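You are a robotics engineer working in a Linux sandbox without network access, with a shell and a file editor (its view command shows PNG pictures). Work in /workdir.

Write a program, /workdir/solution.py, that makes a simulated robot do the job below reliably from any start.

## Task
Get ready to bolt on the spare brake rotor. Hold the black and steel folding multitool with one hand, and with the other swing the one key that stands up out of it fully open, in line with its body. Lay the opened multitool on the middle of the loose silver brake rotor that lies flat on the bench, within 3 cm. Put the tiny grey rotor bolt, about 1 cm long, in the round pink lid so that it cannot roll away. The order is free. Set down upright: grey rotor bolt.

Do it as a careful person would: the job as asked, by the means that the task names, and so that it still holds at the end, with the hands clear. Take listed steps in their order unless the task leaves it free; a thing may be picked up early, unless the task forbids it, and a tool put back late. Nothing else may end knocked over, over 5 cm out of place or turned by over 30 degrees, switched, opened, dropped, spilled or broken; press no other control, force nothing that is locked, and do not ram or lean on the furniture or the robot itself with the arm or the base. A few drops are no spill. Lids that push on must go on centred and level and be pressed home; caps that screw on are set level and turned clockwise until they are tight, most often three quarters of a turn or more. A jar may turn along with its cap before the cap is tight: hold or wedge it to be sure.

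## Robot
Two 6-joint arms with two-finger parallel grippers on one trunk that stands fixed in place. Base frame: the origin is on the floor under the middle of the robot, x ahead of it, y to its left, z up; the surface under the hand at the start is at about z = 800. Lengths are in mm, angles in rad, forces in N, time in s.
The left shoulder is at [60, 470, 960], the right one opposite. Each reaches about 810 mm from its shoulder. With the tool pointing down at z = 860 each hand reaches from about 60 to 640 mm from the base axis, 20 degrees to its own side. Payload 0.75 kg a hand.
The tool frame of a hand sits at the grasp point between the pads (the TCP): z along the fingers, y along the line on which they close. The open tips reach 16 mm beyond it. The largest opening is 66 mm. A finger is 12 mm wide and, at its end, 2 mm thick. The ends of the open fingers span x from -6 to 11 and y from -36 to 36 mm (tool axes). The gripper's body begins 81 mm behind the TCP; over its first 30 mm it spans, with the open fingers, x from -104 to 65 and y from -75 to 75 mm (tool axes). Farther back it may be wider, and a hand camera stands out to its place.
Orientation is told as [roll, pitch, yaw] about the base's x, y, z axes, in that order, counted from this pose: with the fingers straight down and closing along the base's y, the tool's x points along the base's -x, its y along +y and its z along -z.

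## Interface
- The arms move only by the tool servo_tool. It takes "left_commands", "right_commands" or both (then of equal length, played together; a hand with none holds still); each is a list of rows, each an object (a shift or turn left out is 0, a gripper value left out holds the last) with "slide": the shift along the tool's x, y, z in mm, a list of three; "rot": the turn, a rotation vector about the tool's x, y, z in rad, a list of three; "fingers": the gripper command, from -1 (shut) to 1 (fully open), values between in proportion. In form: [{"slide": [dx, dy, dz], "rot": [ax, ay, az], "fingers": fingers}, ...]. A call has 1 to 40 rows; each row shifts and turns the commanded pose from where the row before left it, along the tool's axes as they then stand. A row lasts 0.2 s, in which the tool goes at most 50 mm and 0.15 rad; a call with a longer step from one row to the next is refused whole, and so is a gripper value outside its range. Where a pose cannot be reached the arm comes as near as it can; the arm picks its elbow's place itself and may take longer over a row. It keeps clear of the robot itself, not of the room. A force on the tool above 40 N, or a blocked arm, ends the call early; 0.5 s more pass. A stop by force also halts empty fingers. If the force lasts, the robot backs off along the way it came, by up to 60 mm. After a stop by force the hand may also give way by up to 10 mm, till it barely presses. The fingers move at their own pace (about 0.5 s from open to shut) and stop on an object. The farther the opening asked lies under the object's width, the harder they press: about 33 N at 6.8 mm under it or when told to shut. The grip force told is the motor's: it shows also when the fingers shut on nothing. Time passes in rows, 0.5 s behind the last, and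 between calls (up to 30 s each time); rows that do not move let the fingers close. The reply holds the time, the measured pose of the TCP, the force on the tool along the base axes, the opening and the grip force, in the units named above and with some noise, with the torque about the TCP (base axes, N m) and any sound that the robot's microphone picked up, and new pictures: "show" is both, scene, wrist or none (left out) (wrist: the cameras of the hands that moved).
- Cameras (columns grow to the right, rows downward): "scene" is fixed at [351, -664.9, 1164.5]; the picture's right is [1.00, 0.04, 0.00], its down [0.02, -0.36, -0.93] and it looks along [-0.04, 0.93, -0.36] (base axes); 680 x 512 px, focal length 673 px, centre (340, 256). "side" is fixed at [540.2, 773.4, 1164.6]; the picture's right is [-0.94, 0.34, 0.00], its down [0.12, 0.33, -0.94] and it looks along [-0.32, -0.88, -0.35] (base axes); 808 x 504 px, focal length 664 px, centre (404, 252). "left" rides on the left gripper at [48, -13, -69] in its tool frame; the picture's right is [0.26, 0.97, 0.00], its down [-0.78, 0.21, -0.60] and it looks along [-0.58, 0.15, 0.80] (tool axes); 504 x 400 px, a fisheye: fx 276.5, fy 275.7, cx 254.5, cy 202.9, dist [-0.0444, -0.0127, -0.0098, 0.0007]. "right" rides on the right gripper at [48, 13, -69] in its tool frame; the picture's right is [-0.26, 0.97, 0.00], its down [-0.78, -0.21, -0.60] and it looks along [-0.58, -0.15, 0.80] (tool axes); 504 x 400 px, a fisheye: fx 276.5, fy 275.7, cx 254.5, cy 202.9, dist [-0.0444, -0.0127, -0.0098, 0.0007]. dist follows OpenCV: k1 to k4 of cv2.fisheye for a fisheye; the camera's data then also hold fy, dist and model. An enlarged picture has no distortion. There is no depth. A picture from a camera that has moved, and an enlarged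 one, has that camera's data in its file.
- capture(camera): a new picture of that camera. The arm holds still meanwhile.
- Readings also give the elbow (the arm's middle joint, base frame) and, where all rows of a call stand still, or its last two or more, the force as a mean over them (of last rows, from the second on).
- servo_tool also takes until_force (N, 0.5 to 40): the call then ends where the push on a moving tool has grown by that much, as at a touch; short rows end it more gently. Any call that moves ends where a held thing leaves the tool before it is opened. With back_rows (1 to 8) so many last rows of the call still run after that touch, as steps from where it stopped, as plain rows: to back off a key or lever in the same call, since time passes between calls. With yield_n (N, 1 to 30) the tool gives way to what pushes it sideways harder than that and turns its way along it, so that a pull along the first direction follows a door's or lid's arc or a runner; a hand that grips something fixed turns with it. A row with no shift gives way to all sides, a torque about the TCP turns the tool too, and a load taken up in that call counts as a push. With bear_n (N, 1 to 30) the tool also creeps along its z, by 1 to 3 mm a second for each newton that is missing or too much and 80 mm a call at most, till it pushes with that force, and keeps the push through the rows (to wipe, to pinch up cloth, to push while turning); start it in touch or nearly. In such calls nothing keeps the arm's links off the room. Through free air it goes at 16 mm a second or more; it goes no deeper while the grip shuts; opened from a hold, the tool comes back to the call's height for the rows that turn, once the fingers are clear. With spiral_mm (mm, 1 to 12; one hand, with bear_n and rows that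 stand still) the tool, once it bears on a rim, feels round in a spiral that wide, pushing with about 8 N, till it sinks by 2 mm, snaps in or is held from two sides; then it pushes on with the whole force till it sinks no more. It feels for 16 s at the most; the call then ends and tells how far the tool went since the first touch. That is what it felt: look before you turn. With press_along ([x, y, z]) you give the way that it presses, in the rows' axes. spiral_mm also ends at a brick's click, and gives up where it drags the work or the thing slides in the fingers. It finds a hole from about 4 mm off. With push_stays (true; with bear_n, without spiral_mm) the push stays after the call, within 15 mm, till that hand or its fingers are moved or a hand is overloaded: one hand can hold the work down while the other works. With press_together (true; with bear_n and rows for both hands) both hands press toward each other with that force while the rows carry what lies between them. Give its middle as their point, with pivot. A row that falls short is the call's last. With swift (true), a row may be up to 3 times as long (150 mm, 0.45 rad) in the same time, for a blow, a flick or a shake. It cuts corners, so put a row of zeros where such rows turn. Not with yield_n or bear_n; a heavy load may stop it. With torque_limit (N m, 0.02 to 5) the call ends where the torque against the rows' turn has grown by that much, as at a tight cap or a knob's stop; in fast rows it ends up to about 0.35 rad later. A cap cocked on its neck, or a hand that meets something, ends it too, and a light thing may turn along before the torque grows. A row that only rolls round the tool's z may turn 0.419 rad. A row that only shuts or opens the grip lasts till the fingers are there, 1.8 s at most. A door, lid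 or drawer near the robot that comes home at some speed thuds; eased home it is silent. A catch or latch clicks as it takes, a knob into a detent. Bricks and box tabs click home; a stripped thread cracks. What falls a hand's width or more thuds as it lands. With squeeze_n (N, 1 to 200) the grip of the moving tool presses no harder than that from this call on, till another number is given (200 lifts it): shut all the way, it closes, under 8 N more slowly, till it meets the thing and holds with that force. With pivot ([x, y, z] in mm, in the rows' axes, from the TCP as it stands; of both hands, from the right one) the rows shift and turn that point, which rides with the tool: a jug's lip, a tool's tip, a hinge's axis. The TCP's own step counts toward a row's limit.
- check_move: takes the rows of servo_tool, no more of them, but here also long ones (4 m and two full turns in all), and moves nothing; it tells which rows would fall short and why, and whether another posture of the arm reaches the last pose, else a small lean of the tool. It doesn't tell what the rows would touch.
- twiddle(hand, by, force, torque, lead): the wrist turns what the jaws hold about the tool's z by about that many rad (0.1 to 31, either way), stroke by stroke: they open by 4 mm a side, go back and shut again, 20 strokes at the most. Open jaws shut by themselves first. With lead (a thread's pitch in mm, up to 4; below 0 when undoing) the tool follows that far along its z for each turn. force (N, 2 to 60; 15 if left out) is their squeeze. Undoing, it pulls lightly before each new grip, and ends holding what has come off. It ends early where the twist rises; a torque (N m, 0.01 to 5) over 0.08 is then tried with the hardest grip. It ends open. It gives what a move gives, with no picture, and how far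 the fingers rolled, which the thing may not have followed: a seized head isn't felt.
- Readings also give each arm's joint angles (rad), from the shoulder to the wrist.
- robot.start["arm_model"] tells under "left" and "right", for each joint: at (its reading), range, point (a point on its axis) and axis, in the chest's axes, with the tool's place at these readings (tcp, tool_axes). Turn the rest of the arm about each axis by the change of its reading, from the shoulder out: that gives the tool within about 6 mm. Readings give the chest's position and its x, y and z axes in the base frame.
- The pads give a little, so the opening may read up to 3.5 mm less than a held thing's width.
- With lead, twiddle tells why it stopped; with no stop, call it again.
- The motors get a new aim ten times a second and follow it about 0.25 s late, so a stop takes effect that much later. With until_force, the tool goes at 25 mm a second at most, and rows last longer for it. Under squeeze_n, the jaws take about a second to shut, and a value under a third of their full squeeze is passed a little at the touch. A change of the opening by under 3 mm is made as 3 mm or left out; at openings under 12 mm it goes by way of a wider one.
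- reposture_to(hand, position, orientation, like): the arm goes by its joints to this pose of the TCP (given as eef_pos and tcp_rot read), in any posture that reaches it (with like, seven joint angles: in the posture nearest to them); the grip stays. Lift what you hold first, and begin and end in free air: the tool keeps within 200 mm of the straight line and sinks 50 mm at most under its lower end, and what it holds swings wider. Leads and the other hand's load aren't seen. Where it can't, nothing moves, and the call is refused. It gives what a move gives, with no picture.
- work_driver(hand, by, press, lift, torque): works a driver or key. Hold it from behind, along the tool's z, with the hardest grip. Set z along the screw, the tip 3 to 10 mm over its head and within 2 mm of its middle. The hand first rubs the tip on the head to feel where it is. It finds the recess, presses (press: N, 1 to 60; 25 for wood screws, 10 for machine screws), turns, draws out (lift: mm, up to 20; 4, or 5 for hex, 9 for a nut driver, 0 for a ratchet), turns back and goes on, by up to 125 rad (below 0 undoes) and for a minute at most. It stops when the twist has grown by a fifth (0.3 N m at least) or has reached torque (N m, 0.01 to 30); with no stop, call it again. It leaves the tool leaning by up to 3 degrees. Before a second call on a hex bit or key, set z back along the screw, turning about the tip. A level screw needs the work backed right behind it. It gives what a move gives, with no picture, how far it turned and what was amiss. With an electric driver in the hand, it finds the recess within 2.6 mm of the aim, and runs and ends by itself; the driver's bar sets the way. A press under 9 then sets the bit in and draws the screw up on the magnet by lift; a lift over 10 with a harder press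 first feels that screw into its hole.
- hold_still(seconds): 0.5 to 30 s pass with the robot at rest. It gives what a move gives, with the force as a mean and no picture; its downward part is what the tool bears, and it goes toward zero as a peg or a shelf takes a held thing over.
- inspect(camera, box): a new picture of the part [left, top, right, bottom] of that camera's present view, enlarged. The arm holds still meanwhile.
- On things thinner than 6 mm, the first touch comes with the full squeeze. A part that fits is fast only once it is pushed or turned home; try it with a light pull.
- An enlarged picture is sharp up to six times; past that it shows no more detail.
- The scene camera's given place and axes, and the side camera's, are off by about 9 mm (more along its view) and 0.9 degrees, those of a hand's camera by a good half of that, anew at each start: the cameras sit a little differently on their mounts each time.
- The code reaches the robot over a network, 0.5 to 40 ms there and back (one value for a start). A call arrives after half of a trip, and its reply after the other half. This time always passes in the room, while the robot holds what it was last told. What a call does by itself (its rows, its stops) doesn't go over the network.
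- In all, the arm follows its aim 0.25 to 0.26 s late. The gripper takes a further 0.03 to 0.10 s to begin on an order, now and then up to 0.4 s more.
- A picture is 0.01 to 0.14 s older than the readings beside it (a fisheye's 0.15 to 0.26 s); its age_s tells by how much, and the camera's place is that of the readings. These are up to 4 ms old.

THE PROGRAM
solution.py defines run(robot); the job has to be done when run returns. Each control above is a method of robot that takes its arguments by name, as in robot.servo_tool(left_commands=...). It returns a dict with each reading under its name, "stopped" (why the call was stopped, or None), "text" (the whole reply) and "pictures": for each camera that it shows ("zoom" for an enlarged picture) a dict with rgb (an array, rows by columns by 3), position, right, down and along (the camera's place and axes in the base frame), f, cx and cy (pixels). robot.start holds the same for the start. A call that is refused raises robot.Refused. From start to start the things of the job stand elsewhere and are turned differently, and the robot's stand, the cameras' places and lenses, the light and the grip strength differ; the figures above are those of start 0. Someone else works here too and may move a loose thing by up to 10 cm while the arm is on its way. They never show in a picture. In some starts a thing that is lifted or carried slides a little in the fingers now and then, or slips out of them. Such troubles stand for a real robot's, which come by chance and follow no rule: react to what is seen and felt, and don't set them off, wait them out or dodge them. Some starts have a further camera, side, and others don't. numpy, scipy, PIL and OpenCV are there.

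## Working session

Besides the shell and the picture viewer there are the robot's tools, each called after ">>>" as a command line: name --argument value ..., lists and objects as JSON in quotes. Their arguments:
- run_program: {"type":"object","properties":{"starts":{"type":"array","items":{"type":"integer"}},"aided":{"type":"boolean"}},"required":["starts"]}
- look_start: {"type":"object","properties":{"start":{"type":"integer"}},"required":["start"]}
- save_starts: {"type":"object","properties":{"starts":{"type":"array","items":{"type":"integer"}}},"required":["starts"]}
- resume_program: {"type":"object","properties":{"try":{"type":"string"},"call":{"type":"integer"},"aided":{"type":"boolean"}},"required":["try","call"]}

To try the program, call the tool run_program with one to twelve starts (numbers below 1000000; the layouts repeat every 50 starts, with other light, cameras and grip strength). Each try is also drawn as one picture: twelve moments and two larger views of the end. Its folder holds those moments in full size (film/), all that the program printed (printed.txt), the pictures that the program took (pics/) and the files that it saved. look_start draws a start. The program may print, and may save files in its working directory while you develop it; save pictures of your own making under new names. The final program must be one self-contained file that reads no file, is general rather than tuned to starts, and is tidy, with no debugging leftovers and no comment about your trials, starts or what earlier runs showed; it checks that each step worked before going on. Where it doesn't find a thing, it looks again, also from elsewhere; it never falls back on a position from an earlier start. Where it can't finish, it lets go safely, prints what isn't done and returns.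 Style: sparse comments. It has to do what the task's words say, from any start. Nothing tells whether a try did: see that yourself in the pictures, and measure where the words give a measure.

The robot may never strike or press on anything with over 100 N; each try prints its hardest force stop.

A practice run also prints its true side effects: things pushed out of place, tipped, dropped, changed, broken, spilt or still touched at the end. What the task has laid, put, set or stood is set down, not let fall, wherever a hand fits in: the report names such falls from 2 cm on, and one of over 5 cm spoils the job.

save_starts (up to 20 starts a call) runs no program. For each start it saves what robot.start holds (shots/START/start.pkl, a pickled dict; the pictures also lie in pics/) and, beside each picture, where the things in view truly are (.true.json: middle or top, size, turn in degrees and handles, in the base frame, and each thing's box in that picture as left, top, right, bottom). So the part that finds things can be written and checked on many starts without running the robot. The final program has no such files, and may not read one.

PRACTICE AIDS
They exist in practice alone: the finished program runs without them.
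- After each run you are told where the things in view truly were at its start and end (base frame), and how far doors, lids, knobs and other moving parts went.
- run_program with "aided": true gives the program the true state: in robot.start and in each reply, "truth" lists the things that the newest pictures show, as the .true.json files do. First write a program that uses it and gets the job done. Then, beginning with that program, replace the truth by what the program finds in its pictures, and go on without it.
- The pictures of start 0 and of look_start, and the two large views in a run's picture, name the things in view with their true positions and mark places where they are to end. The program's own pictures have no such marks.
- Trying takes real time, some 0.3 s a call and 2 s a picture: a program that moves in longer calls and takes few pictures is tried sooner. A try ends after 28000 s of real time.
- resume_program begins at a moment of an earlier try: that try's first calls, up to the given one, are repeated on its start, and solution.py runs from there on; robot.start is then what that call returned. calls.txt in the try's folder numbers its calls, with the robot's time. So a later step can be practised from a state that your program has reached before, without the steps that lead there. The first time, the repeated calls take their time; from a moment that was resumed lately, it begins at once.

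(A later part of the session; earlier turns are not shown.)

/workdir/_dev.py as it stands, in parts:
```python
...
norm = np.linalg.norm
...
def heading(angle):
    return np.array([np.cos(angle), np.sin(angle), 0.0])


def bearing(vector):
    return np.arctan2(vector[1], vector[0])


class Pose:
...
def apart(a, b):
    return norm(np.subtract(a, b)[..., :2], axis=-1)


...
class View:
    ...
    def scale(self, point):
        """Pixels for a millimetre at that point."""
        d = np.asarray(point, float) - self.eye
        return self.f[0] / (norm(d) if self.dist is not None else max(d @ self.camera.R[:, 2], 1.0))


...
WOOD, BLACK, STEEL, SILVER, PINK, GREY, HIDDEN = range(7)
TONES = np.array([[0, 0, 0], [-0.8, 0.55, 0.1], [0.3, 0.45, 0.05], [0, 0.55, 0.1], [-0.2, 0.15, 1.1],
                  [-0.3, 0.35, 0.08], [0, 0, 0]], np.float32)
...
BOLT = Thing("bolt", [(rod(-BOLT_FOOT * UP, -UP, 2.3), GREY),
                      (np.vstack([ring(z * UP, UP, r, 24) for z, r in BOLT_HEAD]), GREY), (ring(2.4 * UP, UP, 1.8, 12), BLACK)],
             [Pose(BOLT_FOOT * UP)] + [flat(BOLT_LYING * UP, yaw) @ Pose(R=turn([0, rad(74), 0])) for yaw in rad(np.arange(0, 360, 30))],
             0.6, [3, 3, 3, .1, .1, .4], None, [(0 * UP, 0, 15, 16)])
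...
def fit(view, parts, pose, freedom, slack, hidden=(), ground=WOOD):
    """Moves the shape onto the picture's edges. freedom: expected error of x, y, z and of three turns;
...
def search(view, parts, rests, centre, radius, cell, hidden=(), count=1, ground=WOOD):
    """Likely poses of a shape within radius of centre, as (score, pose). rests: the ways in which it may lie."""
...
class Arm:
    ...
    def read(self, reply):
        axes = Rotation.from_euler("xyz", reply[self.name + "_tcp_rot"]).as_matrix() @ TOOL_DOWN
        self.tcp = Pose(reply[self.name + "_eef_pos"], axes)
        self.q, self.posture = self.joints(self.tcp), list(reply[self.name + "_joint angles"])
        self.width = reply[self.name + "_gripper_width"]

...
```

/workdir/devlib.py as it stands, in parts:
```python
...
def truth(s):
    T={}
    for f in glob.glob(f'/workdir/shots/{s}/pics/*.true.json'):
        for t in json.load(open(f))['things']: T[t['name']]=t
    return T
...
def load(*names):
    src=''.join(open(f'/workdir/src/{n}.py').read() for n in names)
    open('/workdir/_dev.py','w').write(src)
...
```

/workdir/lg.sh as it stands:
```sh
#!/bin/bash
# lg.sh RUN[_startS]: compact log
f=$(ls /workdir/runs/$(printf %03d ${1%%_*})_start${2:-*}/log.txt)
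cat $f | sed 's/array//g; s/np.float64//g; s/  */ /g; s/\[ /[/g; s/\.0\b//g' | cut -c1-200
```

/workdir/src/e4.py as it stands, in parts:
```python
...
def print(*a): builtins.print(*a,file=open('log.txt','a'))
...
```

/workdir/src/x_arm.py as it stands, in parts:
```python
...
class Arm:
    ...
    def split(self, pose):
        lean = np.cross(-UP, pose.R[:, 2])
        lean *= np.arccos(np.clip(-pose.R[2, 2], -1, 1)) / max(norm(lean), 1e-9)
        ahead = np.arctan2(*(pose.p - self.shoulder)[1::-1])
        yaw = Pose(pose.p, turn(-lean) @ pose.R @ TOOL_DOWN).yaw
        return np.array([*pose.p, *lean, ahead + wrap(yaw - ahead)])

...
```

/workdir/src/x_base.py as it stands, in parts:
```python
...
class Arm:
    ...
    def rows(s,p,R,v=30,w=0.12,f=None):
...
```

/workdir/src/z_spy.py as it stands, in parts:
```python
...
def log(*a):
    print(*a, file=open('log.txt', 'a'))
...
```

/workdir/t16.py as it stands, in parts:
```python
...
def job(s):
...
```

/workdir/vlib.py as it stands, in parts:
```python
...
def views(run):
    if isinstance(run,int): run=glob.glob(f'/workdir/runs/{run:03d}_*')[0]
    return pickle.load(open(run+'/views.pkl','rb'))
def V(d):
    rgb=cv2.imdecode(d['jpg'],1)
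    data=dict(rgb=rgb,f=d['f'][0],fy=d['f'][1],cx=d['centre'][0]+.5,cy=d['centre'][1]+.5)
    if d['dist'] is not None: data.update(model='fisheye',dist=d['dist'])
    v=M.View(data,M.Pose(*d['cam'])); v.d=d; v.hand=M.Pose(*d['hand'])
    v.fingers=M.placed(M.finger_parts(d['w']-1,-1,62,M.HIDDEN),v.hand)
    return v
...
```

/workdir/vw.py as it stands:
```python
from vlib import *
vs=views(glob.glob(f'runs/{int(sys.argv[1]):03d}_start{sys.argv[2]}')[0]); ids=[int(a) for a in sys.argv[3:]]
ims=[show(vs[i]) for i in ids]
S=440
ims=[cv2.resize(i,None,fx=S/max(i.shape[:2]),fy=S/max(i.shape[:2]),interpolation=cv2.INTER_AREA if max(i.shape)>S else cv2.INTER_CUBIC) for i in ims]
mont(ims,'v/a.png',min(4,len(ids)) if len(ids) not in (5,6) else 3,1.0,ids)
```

```bash
cd /workdir && ./lg.sh 29 40 | grep -v -e search -e ' fit' | sed 's/ err \[.*lag.*//' | sed -n 18,110p | cut -c1-190
```

```text
 #16 r t34 n12 at [536. -122.3 975.5] err [-0.5 -0.2 -0.3] F [9 7 3] w 66
 SPOT right bolt (([601.4, -96. , 808.6]), 1, 0) true [597, -89, 805] yaw 166 tilt 0
PLAN_BOLT #18 t34 right [601.4 -96. 808.6]
 -> plan_bolt [1.13, 0.79]
 #19 r t39 n17 at [567.3 -168. 887.7] err [2.2 -0.1 1. ] F [-5 -2 -4] w 26
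 #20 r t40 n5 at [576.5 -149.5 870.1] err [0.1 -0.5 0.3] F [-3 -1 -1] w 26
 SPOT right bolt (([600.7, -97.9, 808.6]), 5, 0) true [597, -89, 805] yaw 166 tilt 0
PLAN_BOLT #22 t40 right [600.7 -97.9 808.6]
 -> plan_bolt [1.13, 0.79]
 #23 r t42 n5 at [569. -167.1 890.1] err [-0.6 -0.6 0.5] F [13 4 0] w 26
 #24 r t44 n4 at [566.9 -168.9 890.4] err [-0.5 -0. -0.1] F [7 1 0] w 26
MOVED spare bolt [597, -89, 805] [692, -74, 803] 74
 #25 r t46 n8 at [586.6 -126.5 842.2] err [0.5 0.5 -0.8] F [-10 -4 -2] w 26
 SPOT right bolt None true [692, -74, 803] yaw 131 tilt 74
TROUBLE the bolt is no longer where it was
RECOVER #27 t46
 #28 r t48 n4 at [587. -126.1 843.1] err [-0.5 0.3 -1.1] F [-12 -4 -3] w 36.9
 #29 r t50 n7 at [567.8 -168.3 889.1] err [0.3 -0.8 0.9] F [14 5 -1] w 36.9
 #30 r t55 n22 at [278.8 -409.6 999.4] err [1.2 -0.7 0.6] F [4 -1 1] w 66
 #32 l t57 n4 at [279.8 409.4 1001.4] err [0.2 0.5 -1.4] F [0 0 0] w 66
BOLT_STEP #33 t58
FIND #33 t58 right pink lid
 #34 r t62 n18 at [388.4 -123.8 967.5] err [0.3 0.6 -1. ] F [-3 -4 -4] w 66
 SPOT right pink lid (([408.9, -34.9, 800. ]), 0, 0) true [405, -30, 806] yaw 8 tilt 0
FIND #35 t62 right bolt
 #36 r t65 n11 at [553.1 -154.9 974.8] err [0.3 0.1 0.1] F [-2 -1 -3] w 66
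 SPOT right bolt None true [692, -74, 803] yaw 131 tilt 74
 SPOT right bolt (([698.6, -80.5, 804.7]), 6, 74) true [692, -74, 803] yaw 131 tilt 74
 SPOT right bolt (([698.6, -80.5, 804.7]), 6, 74) true [692, -74, 803] yaw 131 tilt 74
PLAN_BOLT #39 t65 right [698.6 -80.5 804.7]
 -> plan_bolt [0.63, 0.79]
 #40 r t70 n11 at [631.2 -129.2 888.2] err [1.5 0.7 1.1] F [-6 -4 -4] w 26
 #41 r t71 n6 at [648.9 -115.1 867.9] err [-0.1 1.5 0.4] F [0 0 -1] w 26
 SPOT right bolt (([698.3, -83.1, 804.7]), 6, 74) true [692, -74, 803] yaw 131 tilt 74
PLAN_BOLT #43 t71 right [698.3 -83.1 804.7]
 -> plan_bolt [0.63, 0.79]
 #44 r t74 n5 at [630.5 -127.1 890. ] err [0. 1.3 -0. ] F [-7 -3 -3] w 26
 #45 r t75 n4 at [631.2 -131.8 890.5] err [-0.3 -0. -0.4] F [-8 -4 -4] w 26
 #46 r t78 n9 at [671.7 -103. 840. ] err [0.3 -0.4 -0.6] F [-14 -9 -3] w 26
 SPOT right bolt (([697.2, -83.6, 804.7]), 6, 74) true [692, -74, 803] yaw 131 tilt 74
 #49 r t80 n7 at [688.3 -89.1 819. ] err [-1. 0.8 0.4] F [9 6 -1] w 26
 SPOT right bolt (([696.1, -84.3, 804.7]), 7, 74) true [692, -74, 803] yaw 131 tilt 74
FEEL_FLOOR #51 t80 [699.2 -82.1 803.4] 800
 #52 r t82 n7 at [699.8 -80.9 810.8] err [-1.8 0.6 -0.1] F [20 12 -1] w 26
 TEXT ['stopped in row 3 (right hand): the force on the tool passed its limit at 40 N (the readings are from after the stop); the commanded pose is now the measured one']
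 #53 r t83 n3 at [698.5 -82.7 806.8] err [2.5 -0.1 1.2] F [9 5 0] w 26
TROUBLE the right arm stopped in row 3 (right hand): the force on the tool passed its limit at 40 N (the readings are from after the stop); the commanded pose is now the measured one
RECOVER #53 t83
 #54 r t86 n4 at [698.5 -82.7 806.6] err [2.6 -0.1 1.4] F [9 6 0] w 36.9
 TEXT ['stopped in row 3 (right hand): the force on the tool passed its limit at 40 N (the readings are from after the stop); the commanded pose is now the measured one']
 #55 r t86 n11 at [698.8 -83.1 820.9] err [-10. -0.5 107.3] F [-30 -17 3] w 36.9
 #57 l t89 n4 at [280.2 409.1 1002. ] err [-0.2 0.2 -2. ] F [0 0 0] w 66
BOLT_STEP #58 t89
FIND #58 t89 right pink lid
 TEXT ['stopped in row 3 (right hand): the force on the tool passed its limit at 40 N (the readings are from after the stop); the commanded pose is now the measured one']
 #59 r t90 n10 at [694.8 -84.3 832.1] err [-5.2 1. 87.4] F [-30 -17 2] w 36.9
TROUBLE the right arm stopped in row 3 (right hand): the force on the tool passed its limit at 40 N (the readings are from after the stop); the commanded pose is now the measured one
RECOVER #59 t90
 #60 r t93 n4 at [694.9 -84.4 831.1] err [-4.5 0.9 88.1] F [-18 -9 0] w 48
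 #61 r t96 n9 at [648.9 -117.6 901. ] err [-9.9 0.5 -5.7] F [-5 -1 -3] w 48
 #62 r t102 n26 at [279.6 -409.5 1000.6] err [0.4 -0.6 -0.6] F [1 1 -3] w 66
 #64 l t104 n4 at [280.1 409.1 1002. ] err [-0.1 0.2 -2. ] F [0 0 0] w 66
BOLT_STEP #65 t104
FIND #65 t104 right pink lid
 #66 r t108 n18 at [342. -99.4 965.8] err [2.1 -1.1 -0. ] F [-6 -7 -5] w 66
 SPOT right pink lid (([409.2, -34.3, 800. ]), 0, 0) true [405, -30, 806] yaw 8 tilt 0
FIND #67 t108 right bolt
 #68 r t112 n16 at [596.4 -125.3 956.3] err [0.8 1.6 0.1] F [7 5 2] w 66
 SPOT right bolt (([699.5, -81.1, 804.7]), 5, 74) true [692, -74, 803] yaw 131 tilt 74
PLAN_BOLT #70 t112 right [699.5 -81.1 804.7]
 -> plan_bolt [0.62, 0.79]
 #71 r t116 n8 at [630.7 -128.6 888.5] err [1.7 0.9 0.5] F [-7 -4 -2] w 26
 #72 r t118 n6 at [651.1 -117.9 868.2] err [-0.1 -2.1 -0. ] F [11 5 0] w 26
 SPOT right bolt (([699.4, -82.7, 804.7]), 7, 74) true [692, -74, 803] yaw 131 tilt 74
PLAN_BOLT #74 t118 right [699.4 -82.7 804.7]
 -> plan_bolt [0.64, 0.79]
 #75 r t120 n5 at [633.4 -131.5 883. ] err [5.3 -1.1 4.6] F [6 3 -3] w 26
 #76 r t122 n5 at [631.8 -132.5 886.9] err [3. 0.4 1.4] F [-3 -2 -2] w 26
 #77 r t124 n8 at [672.9 -102.1 838.8] err [0.9 0.3 0.6] F [-2 -1 0] w 26
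 SPOT right bolt (([697.9, -83.6, 804.7]), 7, 74) true [692, -74, 803] yaw 131 tilt 74
 #80 r t126 n7 at [689.1 -90.1 818.6] err [-0.3 0. 0.2] F [5 3 -4] w 26
 SPOT right bolt (([696.2, -84.2, 804.7]), 7, 74) true [692, -74, 803] yaw 131 tilt 74
FEEL_FLOOR #82 t126 [699.2 -82. 803.4] 800
 #83 r t128 n7 at [699.3 -82.1 812.4] err [-2.1 -0.2 -2.1] F [-7 -4 0] w 26
 #84 r t129 n3 at [699.9 -81.4 813.4] err [-3.5 0. -2.1] F [-23 -11 0] w 26
 #85 r t130 n3 at [698. -83.4 803.1] err [5.8 -0.5 3.2] F [0 -1 -2] w 26
 #86 r t132 n3 at [699.5 -82.8 806.2] err [2.5 -0.8 2.1] F [24 14 -2] w 26
 #87 r t133 n3 at [699.5 -81.6 811.3] err [-1.7 0.1 -1. ] F [-20 -10 0] w 26
 #88 r t134 n3 at [699.8 -82. 810.5] err [-1.1 -0.4 -0.4] F [11 5 -1] w 26
 #89 r t135 n3 at [699.7 -80.2 810.5] err [-3.9 1.1 -1.8] F [12 7 0] w 26
 #90 r t136 n3 at [698.9 -82.1 804.7] err [0.4 0. -0.1] F [-18 -11 -1] w 26
 #91 r t138 n3 at [699.4 -81.7 803.2] err [-0.1 0.1 0.4] F [14 9 -2] w 26
 #92 r t139 n3 at [699.5 -81.7 806. ] err [-3.2 0.1 -2.6] F [-22 -12 0] w 26
```

```bash
cd /workdir && ./lg.sh 29 35 | sed 's/ err \[.*lag.*//' | awk '/^BOLT_STEP #151/,/^BOLT_STEP #210/' | cut -c1-170
```

```text
BOLT_STEP #151 t213
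FIND #151 t213 right pink lid
 #152 r t216 n8 at [387.3 9.6 891.5] err [-0.5 0.5 -1.4] F [-12 -11 -5] w 24.2
 #153 r t218 n12 at [355.8 -26.4 968.5] err [-1.4 1. -1.3] F [10 12 4] w 65.5
 search v52 pink lid r35 0.0s [0.82, 0, 0, 0]
 search v52 pink lid r35 0.0s [0.83, 0, 0, 0]
 search v52 pink lid r35 0.0s [0.81, 0, 0, 0]
 fit v52 pink lid 0.99 by [0.3 -5.6 3.7] to [356.5 73.2 799.7] yaw 0 tilt 0.5 []
 SPOT right pink lid (([356.5, 73.3, 800. ]), 0, 0) true [353, 74, 806] yaw 91 tilt 0
FIND #154 t218 right bolt
 #155 r t221 n8 at [340.9 0.4 984.4] err [-0.6 0.3 -0.2] F [1 3 0] w 65.5
 search v53 bolt r35 0.1s [0.76, 0.09, 0.08, 0.08]
 fit v54 bolt 0.56 by [-0. 0.4 -0.1] to [349.9 50.5 806.6] yaw 139 tilt 73.5 []
 SPOT right bolt (([349.9, 50.5, 806.7]), 135, 74) true [349, 50, 805] yaw -124 tilt 74
PLAN_BOLT #157 t221 right [349.9 50.5 806.7]
 -> plan_bolt [2.36, 0.66]
 #158 r t225 n17 at [394.7 6. 890.6] err [-0.3 0.1 -0.5] F [6 6 0] w 25.5
 #159 r t226 n5 at [388.4 13.9 880.2] err [-1.8 -1.1 -2.8] F [-12 -11 -3] w 25.5
 search v55 bolt r20 0.0s [0.48, 0.12, 0.09, 0.08]
 search v55 bolt r12 0.0s [0.5]
 fit v56 bolt 0.35 by [0.4 0. -1.6] to [348.5 49.3 805.1] yaw 141 tilt 77.8 []
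 SPOT right bolt (([349.8, 47.9, 806.7]), 144, 74) true [349, 50, 805] yaw -124 tilt 74
PLAN_BOLT #161 t226 right [349.8 47.9 806.7]
 -> plan_bolt [2.25, 0.66]
 #162 r t228 n6 at [389.5 -0.6 888.9] err [0.3 -0.6 1.2] F [11 11 -1] w 25.5
 #163 r t230 n7 at [367.2 26.6 846.3] err [-1.2 -0.2 -0.2] F [1 1 0] w 25.5
 search v57 bolt r30 0.1s [0.51, 0.18, 0.09, 0.06]
 search v57 bolt r12 0.0s [0.52]
 fit v58 bolt 0.27 by [0.4 0. -1.1] to [350.2 48. 805.6] yaw 147 tilt 77.3 []
 fit v59 bolt 0.29 by [0.7 0.4 -1.4] to [350. 48.4 805.3] yaw 153 tilt 79.1 []
 SPOT right bolt None true [349, 50, 805] yaw -124 tilt 74
TROUBLE the bolt is no longer where it was
RECOVER #166 t230
 #167 r t232 n4 at [367.3 26.7 846.7] err [-1.4 -0.4 -0.5] F [-3 -2 -2] w 36.5
 #168 r t234 n6 at [390.5 -1.9 889. ] err [3.4 -0.3 -1.3] F [18 14 1] w 36.5
 #169 r t241 n24 at [279.8 -407.9 1001.9] err [0.2 0.8 -1.9] F [8 0 4] w 65.5
 #171 l t243 n4 at [279. 409.5 1001.1] err [1. 0.4 -1.1] F [1 -1 1] w 66
BOLT_STEP #172 t244
FIND #172 t244 right pink lid
 #173 r t249 n23 at [286.2 16.1 965.8] err [-0. 0.9 1.1] F [-3 -8 -4] w 65.5
 search v60 pink lid r35 0.0s [0.87, 0, 0, 0]
 search v60 pink lid r35 0.0s [0.87, 0, 0, 0]
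 search v60 pink lid r35 0.0s [0.85, 0, 0, 0]
 fit v60 pink lid 1.00 by [-4.4 -3.7 4.9] to [358.1 72.6 800.9] yaw -0 tilt 1 []
 SPOT right pink lid (([358.2, 73. , 800. ]), 0, 0) true [353, 74, 806] yaw 91 tilt 0
FIND #174 t249 right bolt
 #175 r t251 n8 at [315.7 13.8 984.6] err [1. 2.3 -0.8] F [-3 -6 -4] w 65.5
 search v61 bolt r35 0.1s [0.79, 0.09, 0.08, 0.08]
 fit v62 bolt 0.67 by [0.2 -0. -0.6] to [350.7 50.3 806.1] yaw 138 tilt 73.2 []
 SPOT right bolt (([350.5, 50.1, 806.7]), 138, 74) true [349, 50, 805] yaw -124 tilt 74
PLAN_BOLT #177 t251 right [350.5 50.1 806.7]
 -> plan_bolt [2.14, 0.54]
 #178 r t256 n21 at [378.8 7.1 889.3] err [2.9 -0.7 -1. ] F [-12 -13 -5] w 25.5
 #179 r t258 n4 at [374.6 12.8 883.1] err [0. -0.2 -0.6] F [-3 -3 -2] w 25.5
 search v63 bolt r20 0.0s [0.61, 0.08, 0.05, 0.05]
 search v63 bolt r12 0.0s [0.61]
 fit v64 bolt 0.38 by [0.2 -0.1 -1.1] to [350. 48.8 805.6] yaw 136 tilt 73.7 []
 SPOT right bolt (([350.5, 47.9, 806.7]), 137, 74) true [349, 50, 805] yaw -124 tilt 74
PLAN_BOLT #181 t258 right [350.5 47.9 806.7]
 -> plan_bolt [2.12, 0.54]
 #182 r t259 n4 at [375.9 6.3 889.8] err [0.3 0.3 0.1] F [-4 -4 -4] w 25.5
 #183 r t261 n7 at [362.9 26.5 846.1] err [2.2 0.8 1.3] F [0 -2 -2] w 25.5
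 search v65 bolt r30 0.1s [0.53, 0.15, 0.07, 0.05]
 search v65 bolt r12 0.0s [0.58]
 fit v66 bolt 0.32 by [0.3 0.1 -1.1] to [350.9 48. 805.6] yaw 129 tilt 71.6 []
 SPOT right bolt (([351.5, 46.9, 806.7]), 132, 74) true [349, 50, 805] yaw -124 tilt 74
 #186 r t263 n7 at [357.3 41.4 823.7] err [-0.9 -2.1 -0.7] F [12 13 0] w 25.5
 search v67 bolt r8 0.0s [0.44, 0, 0, 0]
 search v67 bolt r8 0.0s [0.42]
 fit v68 bolt 0.24 by [-0.6 -0. -1.8] to [350.9 48. 804.9] yaw 144 tilt 75.9 []
 fit v69 bolt 0.23 by [0.5 0.1 -1.6] to [350.8 47.6 805.1] yaw 150 tilt 74.3 []
 SPOT right bolt None true [349, 50, 805] yaw -124 tilt 74
TROUBLE the bolt is no longer where it was
RECOVER #189 t263
 #190 r t265 n4 at [357.1 41.3 823.8] err [-0.9 -1.9 -0.7] F [4 4 -1] w 34
 #191 r t267 n7 at [376.8 7.5 889.6] err [-0.2 0.8 0.7] F [-9 -9 -4] w 34
 #192 r t273 n24 at [280.3 -408.3 1000.1] err [-0.3 0.4 -0.1] F [6 3 3] w 66
 #194 l t275 n4 at [279. 409.5 1001.1] err [1. 0.4 -1.1] F [1 0 0] w 66
BOLT_STEP #195 t276
FIND #195 t276 right pink lid
 #196 r t281 n23 at [302.2 -0.7 967. ] err [1.2 0.7 -0.9] F [1 3 1] w 66
 search v70 pink lid r35 0.0s [0.86, 0, 0, 0]
 search v70 pink lid r35 0.0s [0.87, 0, 0, 0]
 search v70 pink lid r35 0.0s [0.84, 0, 0, 0]
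 fit v70 pink lid 0.99 by [-5.9 -5.2 3.4] to [358.3 73.8 799.4] yaw -0 tilt 0.1 []
 SPOT right pink lid (([358.3, 73.8, 800. ]), 0, 0) true [353, 74, 806] yaw 91 tilt 0
FIND #197 t281 right bolt
 #198 r t283 n8 at [322.2 9.3 982.2] err [1.1 0.5 1.7] F [-6 -12 -8] w 66
 search v71 bolt r35 0.1s [0.79, 0.09, 0.08, 0.08]
 fit v72 bolt 0.64 by [0.4 0.5 -0.7] to [350.7 50.3 806. ] yaw 143 tilt 74.4 []
 SPOT right bolt (([350.5, 50.1, 806.7]), 140, 74) true [349, 50, 805] yaw -124 tilt 74
PLAN_BOLT #200 t283 right [350.5 50.1 806.7]
 -> plan_bolt [2.18, 0.54]
 #201 r t288 n20 at [378.8 10.9 888.6] err [0.5 -0.6 1.3] F [15 15 2] w 26
 #202 r t290 n4 at [376.6 14.9 884.6] err [-1.3 -1.1 -1.5] F [10 11 2] w 26
 search v73 bolt r20 0.0s [0.59, 0.08, 0.04, 0.04]
 search v73 bolt r12 0.0s [0.59]
 fit v74 bolt 0.29 by [0.4 -0.5 -1.4] to [349.8 49.6 805.3] yaw 147 tilt 72.7 []
 fit v75 bolt 0.29 by [0.9 -0.1 -0.6] to [350.3 48.8 806.1] yaw 147 tilt 74.4 []
 SPOT right bolt None true [349, 50, 805] yaw -124 tilt 74
TROUBLE the bolt is no longer where it was
RECOVER #205 t290
 #206 r t292 n4 at [376.6 14.3 884.3] err [-0.7 -0.7 -1.5] F [6 7 0] w 37
 #207 r t298 n24 at [278.9 -407.3 998.4] err [1.1 1.4 1.6] F [0 0 -4] w 66
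 #209 l t300 n4 at [279. 409.5 1001.1] err [1. 0.4 -1.1] F [-1 0 0] w 66
BOLT_STEP #210 t301
```

```bash
cd /workdir && ./lg.sh 29 35 | sed 's/ err \[.*lag.*//' | awk '/^FEEL_FLOOR #56/,/^BOLT_STEP #92/' | cut -c1-190
```

```text
FEEL_FLOOR #56 t76 [392.5 -238.2 802.5] 800
 #57 r t78 n7 at [391.9 -238.4 807.7] err [0.9 -0.1 0.4] F [2 4 -1] w 26
 #58 r t80 n3 at [392.3 -238.8 805. ] err [0.5 -0.5 0.3] F [4 3 -3] w 26
 #59 r t81 n3 at [391.4 -239. 803.4] err [1.4 -0.6 -0.1] F [-2 -2 -3] w 26
 #60 r t82 n3 at [393. -237.7 802.1] err [-0.3 0.4 0.6] F [-3 -4 0] w 26
 #61 r t83 n3 at [392.9 -237.1 802.3] err [-1.1 1. -0.8] F [0 -3 0] w 26
 #62 r t84 n3 at [392.8 -237. 802. ] err [-1.8 1.1 -1.9] F [1 -1 2] w 25.8
 #63 r t86 n3 at [394.6 -237. 802.5] err [-4.3 0.8 -2.7] F [1 1 5] w 26
 search v27 bolt r8 0.0s [0.82, 0, 0, 0]
 search v27 bolt r8 0.0s [0.82]
 fit v28 bolt 0.66 by [1.8 0.1 -1.2] to [390.3 -238.6 803.5] yaw -165 tilt 71.7 []
 SPOT right bolt (([388.3, -238.8, 804.7]), -159, 74) true [394, -232, 803] yaw -72 tilt 74
 #66 r t87 n4 at [388.8 -238.1 802.5] err [1.9 0.6 0. ] F [0 2 -3] w 26
 #67 r t88 n3 at [391.3 -236.9 804.5] err [-1.4 1.3 -0.4] F [4 5 -1] w 26
 #68 r t89 n3 at [388.8 -238.5 803.1] err [1.6 0.2 -0.5] F [-2 -3 -2] w 26
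 #69 r t90 n3 at [390.2 -238.8 803.4] err [0.4 -0.3 -0.1] F [-1 -1 0] w 26
TAKE #69 t90 right bolt [388.3 -238.8 804.7] 
 #70 r t98 n7 at [391. -238.1 804. ] err [-0.7 0.2 -0.1] F [0 2 0] w 8.5
CARRY #70 t98 right [344.6 57.4 808.4]
 #71 r t100 n8 at [391.2 -237.7 823.6] err [0.1 0.3 0.7] F [-1 1 -2] w 8.5
 #72 r t106 n24 at [345.7 56.7 827.8] err [-0.6 0.7 -0.9] F [6 7 -2] w 8.5
 HELD v29 [0.52] change [1.5 0.5 -3.3] [6.3 0.9 0.2] [-0.2 0. 1.4] at [345.3 57.2 826.6] 116 7.8 true [341, 60, 824] yaw -141 tilt 10
 search v30 pink lid r110 0.0s [0.25, 0.01, 0.01, -0]
 search v30 pink lid r110 0.0s [0.26, 0.01, 0.01, 0]
 search v30 pink lid r110 0.0s [0.22, 0.01, 0.01, -0]
 fit v31 pink lid 0.73 by [0.1 6.7 4. ] to [352.7 77. 800. ] yaw 0 tilt 5.7 []
 SPOT right pink lid (([352.7, 77. , 800. ]), 0, 0) true [352, 78, 806] yaw 91 tilt 0
CARRY #75 t106 right [342.7 57.1 811.8]
 #76 r t107 n5 at [343.5 56.7 831.3] err [-0.5 0.4 -0.7] F [-5 -6 -3] w 8.5
 HELD v32 [0.68] change [0.4 0.3 -1.3] [3.7 0.5 0.1] [-0.2 0. 1.4] at [343.2 57.2 830. ] 127 7.5 true [339, 60, 827] yaw -129 tilt 7
 search v33 pink lid r110 0.0s [0.28, 0.01, 0.01, 0]
 search v33 pink lid r110 0.0s [0.29, 0.01, 0.01, 0]
 search v33 pink lid r110 0.0s [0.26, 0.01, 0.01, 0]
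 fit v34 pink lid 0.71 by [0.5 -0.9 2.8] to [356.2 73.1 798.8] yaw 0 tilt 1.3 []
 SPOT right pink lid (([356.3, 72.9, 800. ]), 0, 0) true [352, 78, 806] yaw 91 tilt 0
PUT_DOWN #79 t107 right [346.1 53.1 811.8]
MOVED spare bolt [339, 60, 827] [343, 58, 812] 7
 #80 r t110 n7 at [347.4 53.9 816.2] err [-1. 1.6 1.3] F [-1 -3 -3] w 8.5
 #81 r t110 n2 at [346.8 53.2 814. ] err [-2.6 0.9 2.8] F [16 19 -3] w 8.5
 #82 r t112 n3 at [346. 52.8 816.8] err [-0.8 -0.1 0.8] F [-4 -5 -3] w 8.5
 #83 r t113 n3 at [347.2 53. 816.1] err [0.3 0.9 -1.4] F [-12 -14 -1] w 8.5
MOVED spare bolt [343, 58, 812] [343, 56, 809] 7
 #84 r t114 n3 at [346.8 52.6 812.9] err [-0.9 0.3 -0.1] F [4 4 -2] w 8.5
 #85 r t115 n3 at [347.1 52.5 812.4] err [-0.4 0.5 -1.1] F [-12 -12 -3] w 8.5
 #86 r t116 n3 at [348.1 54.2 812.5] err [1.3 2.2 -1.9] F [0 0 -1] w 8.5
 #87 r t117 n3 at [346.9 53.4 811.4] err [1.4 0.7 -2.2] F [4 6 -2] w 8.5
 #88 r t118 n3 at [348.5 53.6 812.4] err [2.5 2.1 -4.7] F [-15 -17 -1] w 8.5
MOVED spare bolt [343, 56, 809] [345, 58, 808] 16
 #89 r t120 n3 at [348.7 54.5 810.7] err [2.8 2.7 -4.1] F [2 4 0] w 8.5
 #90 r t121 n3 at [347.8 55.4 808.6] err [3.4 2.5 -2.9] F [4 6 0] w 8.5
 #91 r t122 n3 at [348.8 55. 808. ] err [3.3 3.1 -4.2] F [-14 -16 0] w 8.5
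MOVED spare bolt [345, 58, 808] [344, 60, 805] 74
 #92 r t123 n4 at [348.8 55.4 808.5] err [3.8 3.2 -4.4] F [-6 -6 1] w 24.5
 -> bolt_step None
BOLT_STEP #92 t123
```

```bash
cd /workdir && python3 vw.py 29 35 54 56 58 66 68 74 29 32
```

```text
(no output)
```

View /workdir/v/a.png

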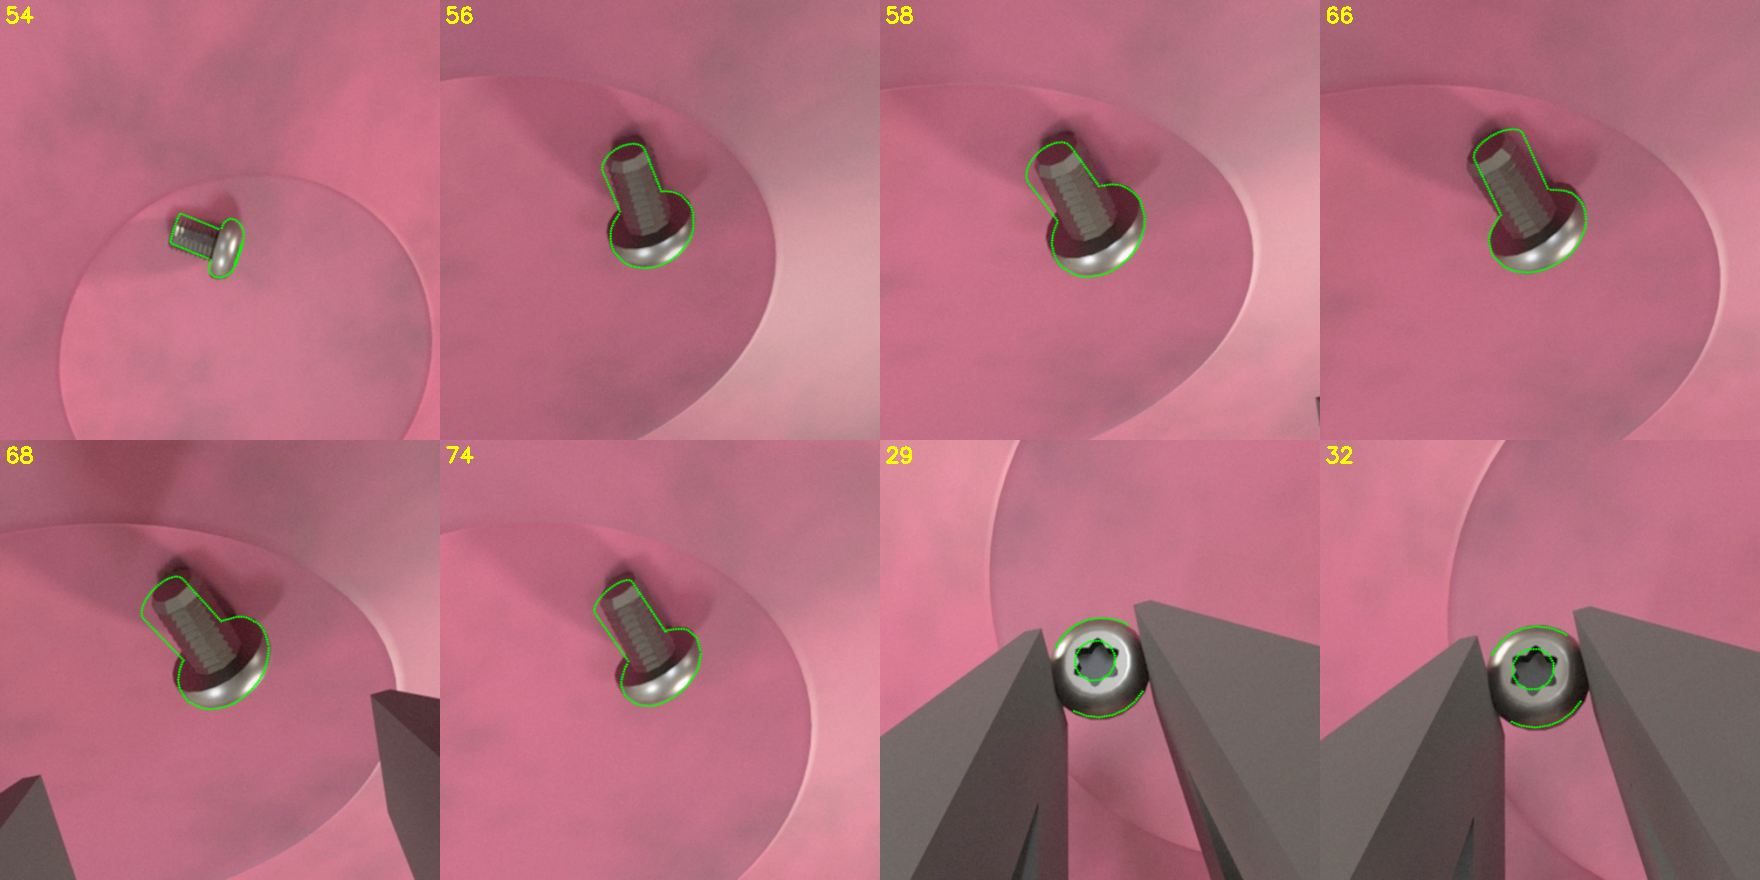

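```bash
cd /workdir && python3 - <<'E'
from t16 import *
from _dev import *
rng=np.random.default_rng(0); D=[];P=[]
for s in range(50):
    T=truth(s); b=np.array(T['spare bolt']['centre'],float); P.append((int(apart(b,[60,-470,0])),s))
    for k in range(400):
        p=b+rng.uniform(55,100)*heading(rng.uniform(0,2*np.pi)); D.append((apart(p,[60,-470,0]),apart(p,[60,470,0])))
D=np.array(D); print(sorted(P)[::-1][:12])
for t in (660,680,700,715,730,745): print(t,(D[:,0]>t).mean(),(D.min(1)>t).mean())
print(job(0).right.links)
import glob,re
for f in sorted(glob.glob('runs/0*_start*/log.txt')):
    for l in open(f):
        m=re.match(r'MOVED (spare bolt|slotted brake rotor|pink tub lid) \[(.*?)\] \[(.*?)\] (\d+)',l)
        if m:
            a,b=np.array(eval(m[2])),np.array(eval(m[3]))
            if 45<norm(a-b)<105 and a[2]<807 and b[2]<807: print(f[5:16],m[1],a,b,m[4],'d %.0f dir %.0f dist %.0f'%(norm(a-b),np.degrees(bearing(b-a)),apart(b,[60,-470,0])))
E
```

```text
[(658, 40), (604, 4), (596, 15), (587, 28), (568, 6), (557, 7), (556, 25), (555, 43), (555, 3), (551, 13), (545, 17), (544, 39)]
660 0.02035 0.01965
680 0.0117 0.0112
700 0.00705 0.0068
715 0.00525 0.0051
730 0.00265 0.00255
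745 0.0013 0.0013
(np.float64(305.84908043020175), np.float64(299.9345928698455), np.float64(199.8088336385556))
026_start28 spare bolt [ 554. -152.  805.] [550. -82. 803.] 74 d 70 dir 93 dist 625
026_start34 spare bolt [ 541. -358.  805.] [ 505. -292.  803.] 74 d 75 dir 119 dist 479
026_start47 spare bolt [ 508. -198.  805.] [ 556. -240.  803.] 74 d 64 dir -41 dist 547
026_start48 spare bolt [ 453. -286.  805.] [ 394. -300.  803.] 74 d 61 dir -167 dist 375
027_start16 spare bolt [ 473. -141.  805.] [ 444. -208.  803.] 74 d 73 dir -113 dist 465
028_start26 spare bolt [ 501. -241.  805.] [ 599. -241.  803.] 74 d 98 dir 0 dist 586
028_start33 spare bolt [ 446. -181.  805.] [ 399. -251.  803.] 74 d 84 dir -124 dist 404
029_start35 spare bolt [ 462. -259.  805.] [ 394. -232.  803.] 74 d 73 dir 158 dist 410
029_start40 spare bolt [597. -89. 805.] [692. -74. 803.] 74 d 96 dir 9 dist 746
```

```bash
cd /workdir && cat > t36.py <<'E'
from vlib import *
from _dev import *
import re
C=[]
for run in sorted(glob.glob('runs/02[4-9]_start*')):
    try: vs=views(run)
    except Exception: continue
    for i,d in enumerate(vs):
        if d['fits'] and d['fits'][-1][0]=='bolt' and d['fits'][-1][4]==PINK and d['w']>20:
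            t=d['truth']['spare bolt']
            if t and t['centre'][2]<810 and (t['tilt']>60)==(Pose(*d['fits'][-1][1]).tilt>1): C.append((run[5:],i,d))
pickle.dump(C,open('inlid.pkl','wb')); print(len(C),sum(c[2]['truth']['spare bolt']['tilt']>60 for c in C))
E
python3 t36.py; cat > t37.py <<'E'
from vlib import *
from _dev import *
C=pickle.load(open('inlid.pkl','rb'))
base=M.TONES[PINK].copy(); print(base-M.TONES[GREY])
Vs=[V(d) for _,_,d in C]
for step in ([.1,-.2,1.02],[.4,-.15,.7],[.5,-.15,.55],[.6,-.15,.45],[.5,-.1,.4],[.4,-.1,.4],[.7,-.1,.3],[.4,-.1,.3]):
    M.TONES[PINK]=M.TONES[GREY]+step; o=[]
    for (run,i,d),v in zip(C,Vs):
        rest=Pose(*d['fits'][-1][1]); c=np.append(rest.p[:2],802)
        f=search(v,BOLT.parts,BOLT.rests,c,4,.6,v.fingers,1,PINK)[0]
        p,s=fit(v,BOLT.parts,f[1],BOLT.freedom,v.scale(rest.p)*1.6,v.fingers,PINK)
        o.append((rest.tilt>1,f[0],s,(f[1].tilt>1)==(rest.tilt>1),p.p[2]-rest.p[2],np.degrees(bearing(p.R[:,2])) if run=='029_start35' and i>53 else np.nan))
    o=np.array(o,float); L=o[:,0]>0
    print(step,'lying score',np.percentile(o[L,1],[0,10,50]).round(2),'share',np.percentile(o[L,2],[0,10,50]).round(2),'standing',np.percentile(o[~L,1],[0,10,50]).round(2),np.percentile(o[~L,2],[0,10,50]).round(2),'wrong',(o[:,3]==0).sum(),'yaw35 %.0f +- %.1f'%(np.nanmean(o[:,5]),np.nanstd(o[:,5])),'dz %.2f'%np.abs(o[L,4]).mean())
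E
python3 t37.py
```

```text
161 70
[ 0.1  -0.2   1.02]
[0.1, -0.2, 1.02] lying score [0.37 0.46 0.63] share [0.22 0.3  0.5 ] standing [0.79 0.84 0.89] [0.48 0.57 0.66] wrong 0 yaw35 144 +- 4.1 dz 1.56
[0.4, -0.15, 0.7] lying score [0.58 0.65 0.72] share [0.26 0.35 0.6 ] standing [0.74 0.79 0.84] [0.59 0.68 0.77] wrong 0 yaw35 143 +- 4.3 dz 1.76
[0.5, -0.15, 0.55] lying score [0.59 0.66 0.72] share [0.28 0.37 0.62] standing [0.69 0.74 0.79] [0.66 0.75 0.82] wrong 0 yaw35 141 +- 4.1 dz 1.70
[0.6, -0.15, 0.45] lying score [0.59 0.65 0.71] share [0.31 0.53 0.63] standing [0.62 0.67 0.73] [0.73 0.78 0.84] wrong 0 yaw35 139 +- 3.4 dz 1.56
[0.5, -0.1, 0.4] lying score [0.59 0.66 0.71] share [0.37 0.56 0.66] standing [0.61 0.67 0.72] [0.7  0.8  0.84] wrong 0 yaw35 138 +- 2.6 dz 1.78
[0.4, -0.1, 0.4] lying score [0.59 0.66 0.72] share [0.32 0.43 0.67] standing [0.66 0.71 0.76] [0.68 0.77 0.83] wrong 0 yaw35 141 +- 3.9 dz 2.02
[0.7, -0.1, 0.3] lying score [0.57 0.62 0.65] share [0.47 0.56 0.66] standing [0.47 0.53 0.57] [0.78 0.83 0.86] wrong 0 yaw35 138 +- 0.6 dz 1.16
[0.4, -0.1, 0.3] lying score [0.59 0.64 0.71] share [0.33 0.56 0.69] standing [0.61 0.66 0.71] [0.76 0.8  0.84] wrong 0 yaw35 139 +- 3.0 dz 2.00
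```

```bash
cd /workdir && cat > t38.py <<'E'
import glob,re
import numpy as np
S=[]
for f in sorted(glob.glob('runs/02[6789]_start*/log.txt')):
    L=open(f).read().split('\n'); 
    for i,l in enumerate(L):
        if l.startswith(('PUT_DOWN','FEEL_FLOOR')):
            kind='feel' if l[0]=='F' else 'mt' if 'key' in [x for x in L[:i] if 'HELD' in x][-1] else 'bolt'
            g=float(re.findall(r'([\d.]+) *\]',l)[0]); rows=[]
            for m in L[i+1:]:
                if '->' in m or 'TROUBLE' in m or 'search' in m: break
                r=re.search(r' n(\d+) at \[ *(\S+) +(\S+) +([\d.]+) *\] err \[([^\]]*)\] F \[([^\]]*)\]',m)
                if r: rows.append((int(r[1]),float(r[4])-g,np.linalg.norm([float(x) for x in r[5].split()]),int(r[6].split()[2])))
            if kind!='feel': rows=rows[:-1]
            k=0
            while k<len(rows) and not (k and rows[k][0]==3 and abs(rows[k][1]-3)<=rows[k][2]+.15 and abs(rows[k][1]-6)>0 and (rows[k-1][2]<2.6)): k+=1
            S.append((f[5:16],kind,[r[1] for r in rows[k:]],[r[3] for r in rows[k:]]))
for lim in (3.5,4,4.5):
    print('lim',lim)
    for n,kind,z,F in S:
        d=-3+1.5*np.arange(len(z)); z=np.array(z)
        hit=[j for j in range(len(z)) if d[j]>=3 and z[j]+d[j]>lim]
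        if hit and hit[0]<len(z)-1 and z[hit[0]]-z[-1]>0.6: print('  ',n,kind,z.round(1).tolist(),'stop at',hit[0],F)
print(len(S))
E
python3 t38.py
```

```text
lim 3.5
   027_start16 mt [3.8, 4.4, 0.6, 0.4, 1.3, 0.7] stop at 4 [-2, 0, -3, -2, 0, -1]
   027_start29 mt [4.4, 4.8, 4.0, 3.4, 2.2, 1.5, 1.4] stop at 4 [0, 0, -2, 0, 2, 4, 6]
   029_start35 bolt [4.3, 1.1, 0.6, 0.7, -0.4, 0.6, -1.1, -3.2, -3.8] stop at 5 [-1, -2, -3, -1, -2, -1, 0, 0, 0]
   029_start40 feel [7.1, 1.3, -0.2, 2.6, -0.4, 3.4, 4.6, 0.0, 4.4, 5.2, 1.0, -0.3] stop at 5 [0, -1, -2, 0, -1, 1, 2, 0, 2, 5, 3, 9]
   029_start40 feel [1.0, 5.8, 6.5, -0.4, 11.2, 1.5, -0.2] stop at 4 [-4, -2, 0, -3, 2, 0, 0]
   029_start42 mt [2.6, 2.5, 2.3, 1.5, 0.6, -0.3, -0.3] stop at 4 [-2, -4, -2, -2, 0, 0, 1]
lim 4
   027_start16 mt [3.8, 4.4, 0.6, 0.4, 1.3, 0.7] stop at 4 [-2, 0, -3, -2, 0, -1]
   027_start29 mt [4.4, 4.8, 4.0, 3.4, 2.2, 1.5, 1.4] stop at 4 [0, 0, -2, 0, 2, 4, 6]
   029_start35 bolt [4.3, 1.1, 0.6, 0.7, -0.4, 0.6, -1.1, -3.2, -3.8] stop at 5 [-1, -2, -3, -1, -2, -1, 0, 0, 0]
   029_start40 feel [7.1, 1.3, -0.2, 2.6, -0.4, 3.4, 4.6, 0.0, 4.4, 5.2, 1.0, -0.3] stop at 5 [0, -1, -2, 0, -1, 1, 2, 0, 2, 5, 3, 9]
   029_start40 feel [1.0, 5.8, 6.5, -0.4, 11.2, 1.5, -0.2] stop at 4 [-4, -2, 0, -3, 2, 0, 0]
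lim 4.5
   027_start29 mt [4.4, 4.8, 4.0, 3.4, 2.2, 1.5, 1.4] stop at 4 [0, 0, -2, 0, 2, 4, 6]
   029_start35 bolt [4.3, 1.1, 0.6, 0.7, -0.4, 0.6, -1.1, -3.2, -3.8] stop at 5 [-1, -2, -3, -1, -2, -1, 0, 0, 0]
   029_start40 feel [7.1, 1.3, -0.2, 2.6, -0.4, 3.4, 4.6, 0.0, 4.4, 5.2, 1.0, -0.3] stop at 5 [0, -1, -2, 0, -1, 1, 2, 0, 2, 5, 3, 9]
   029_start40 feel [1.0, 5.8, 6.5, -0.4, 11.2, 1.5, -0.2] stop at 4 [-4, -2, 0, -3, 2, 0, 0]
170
```

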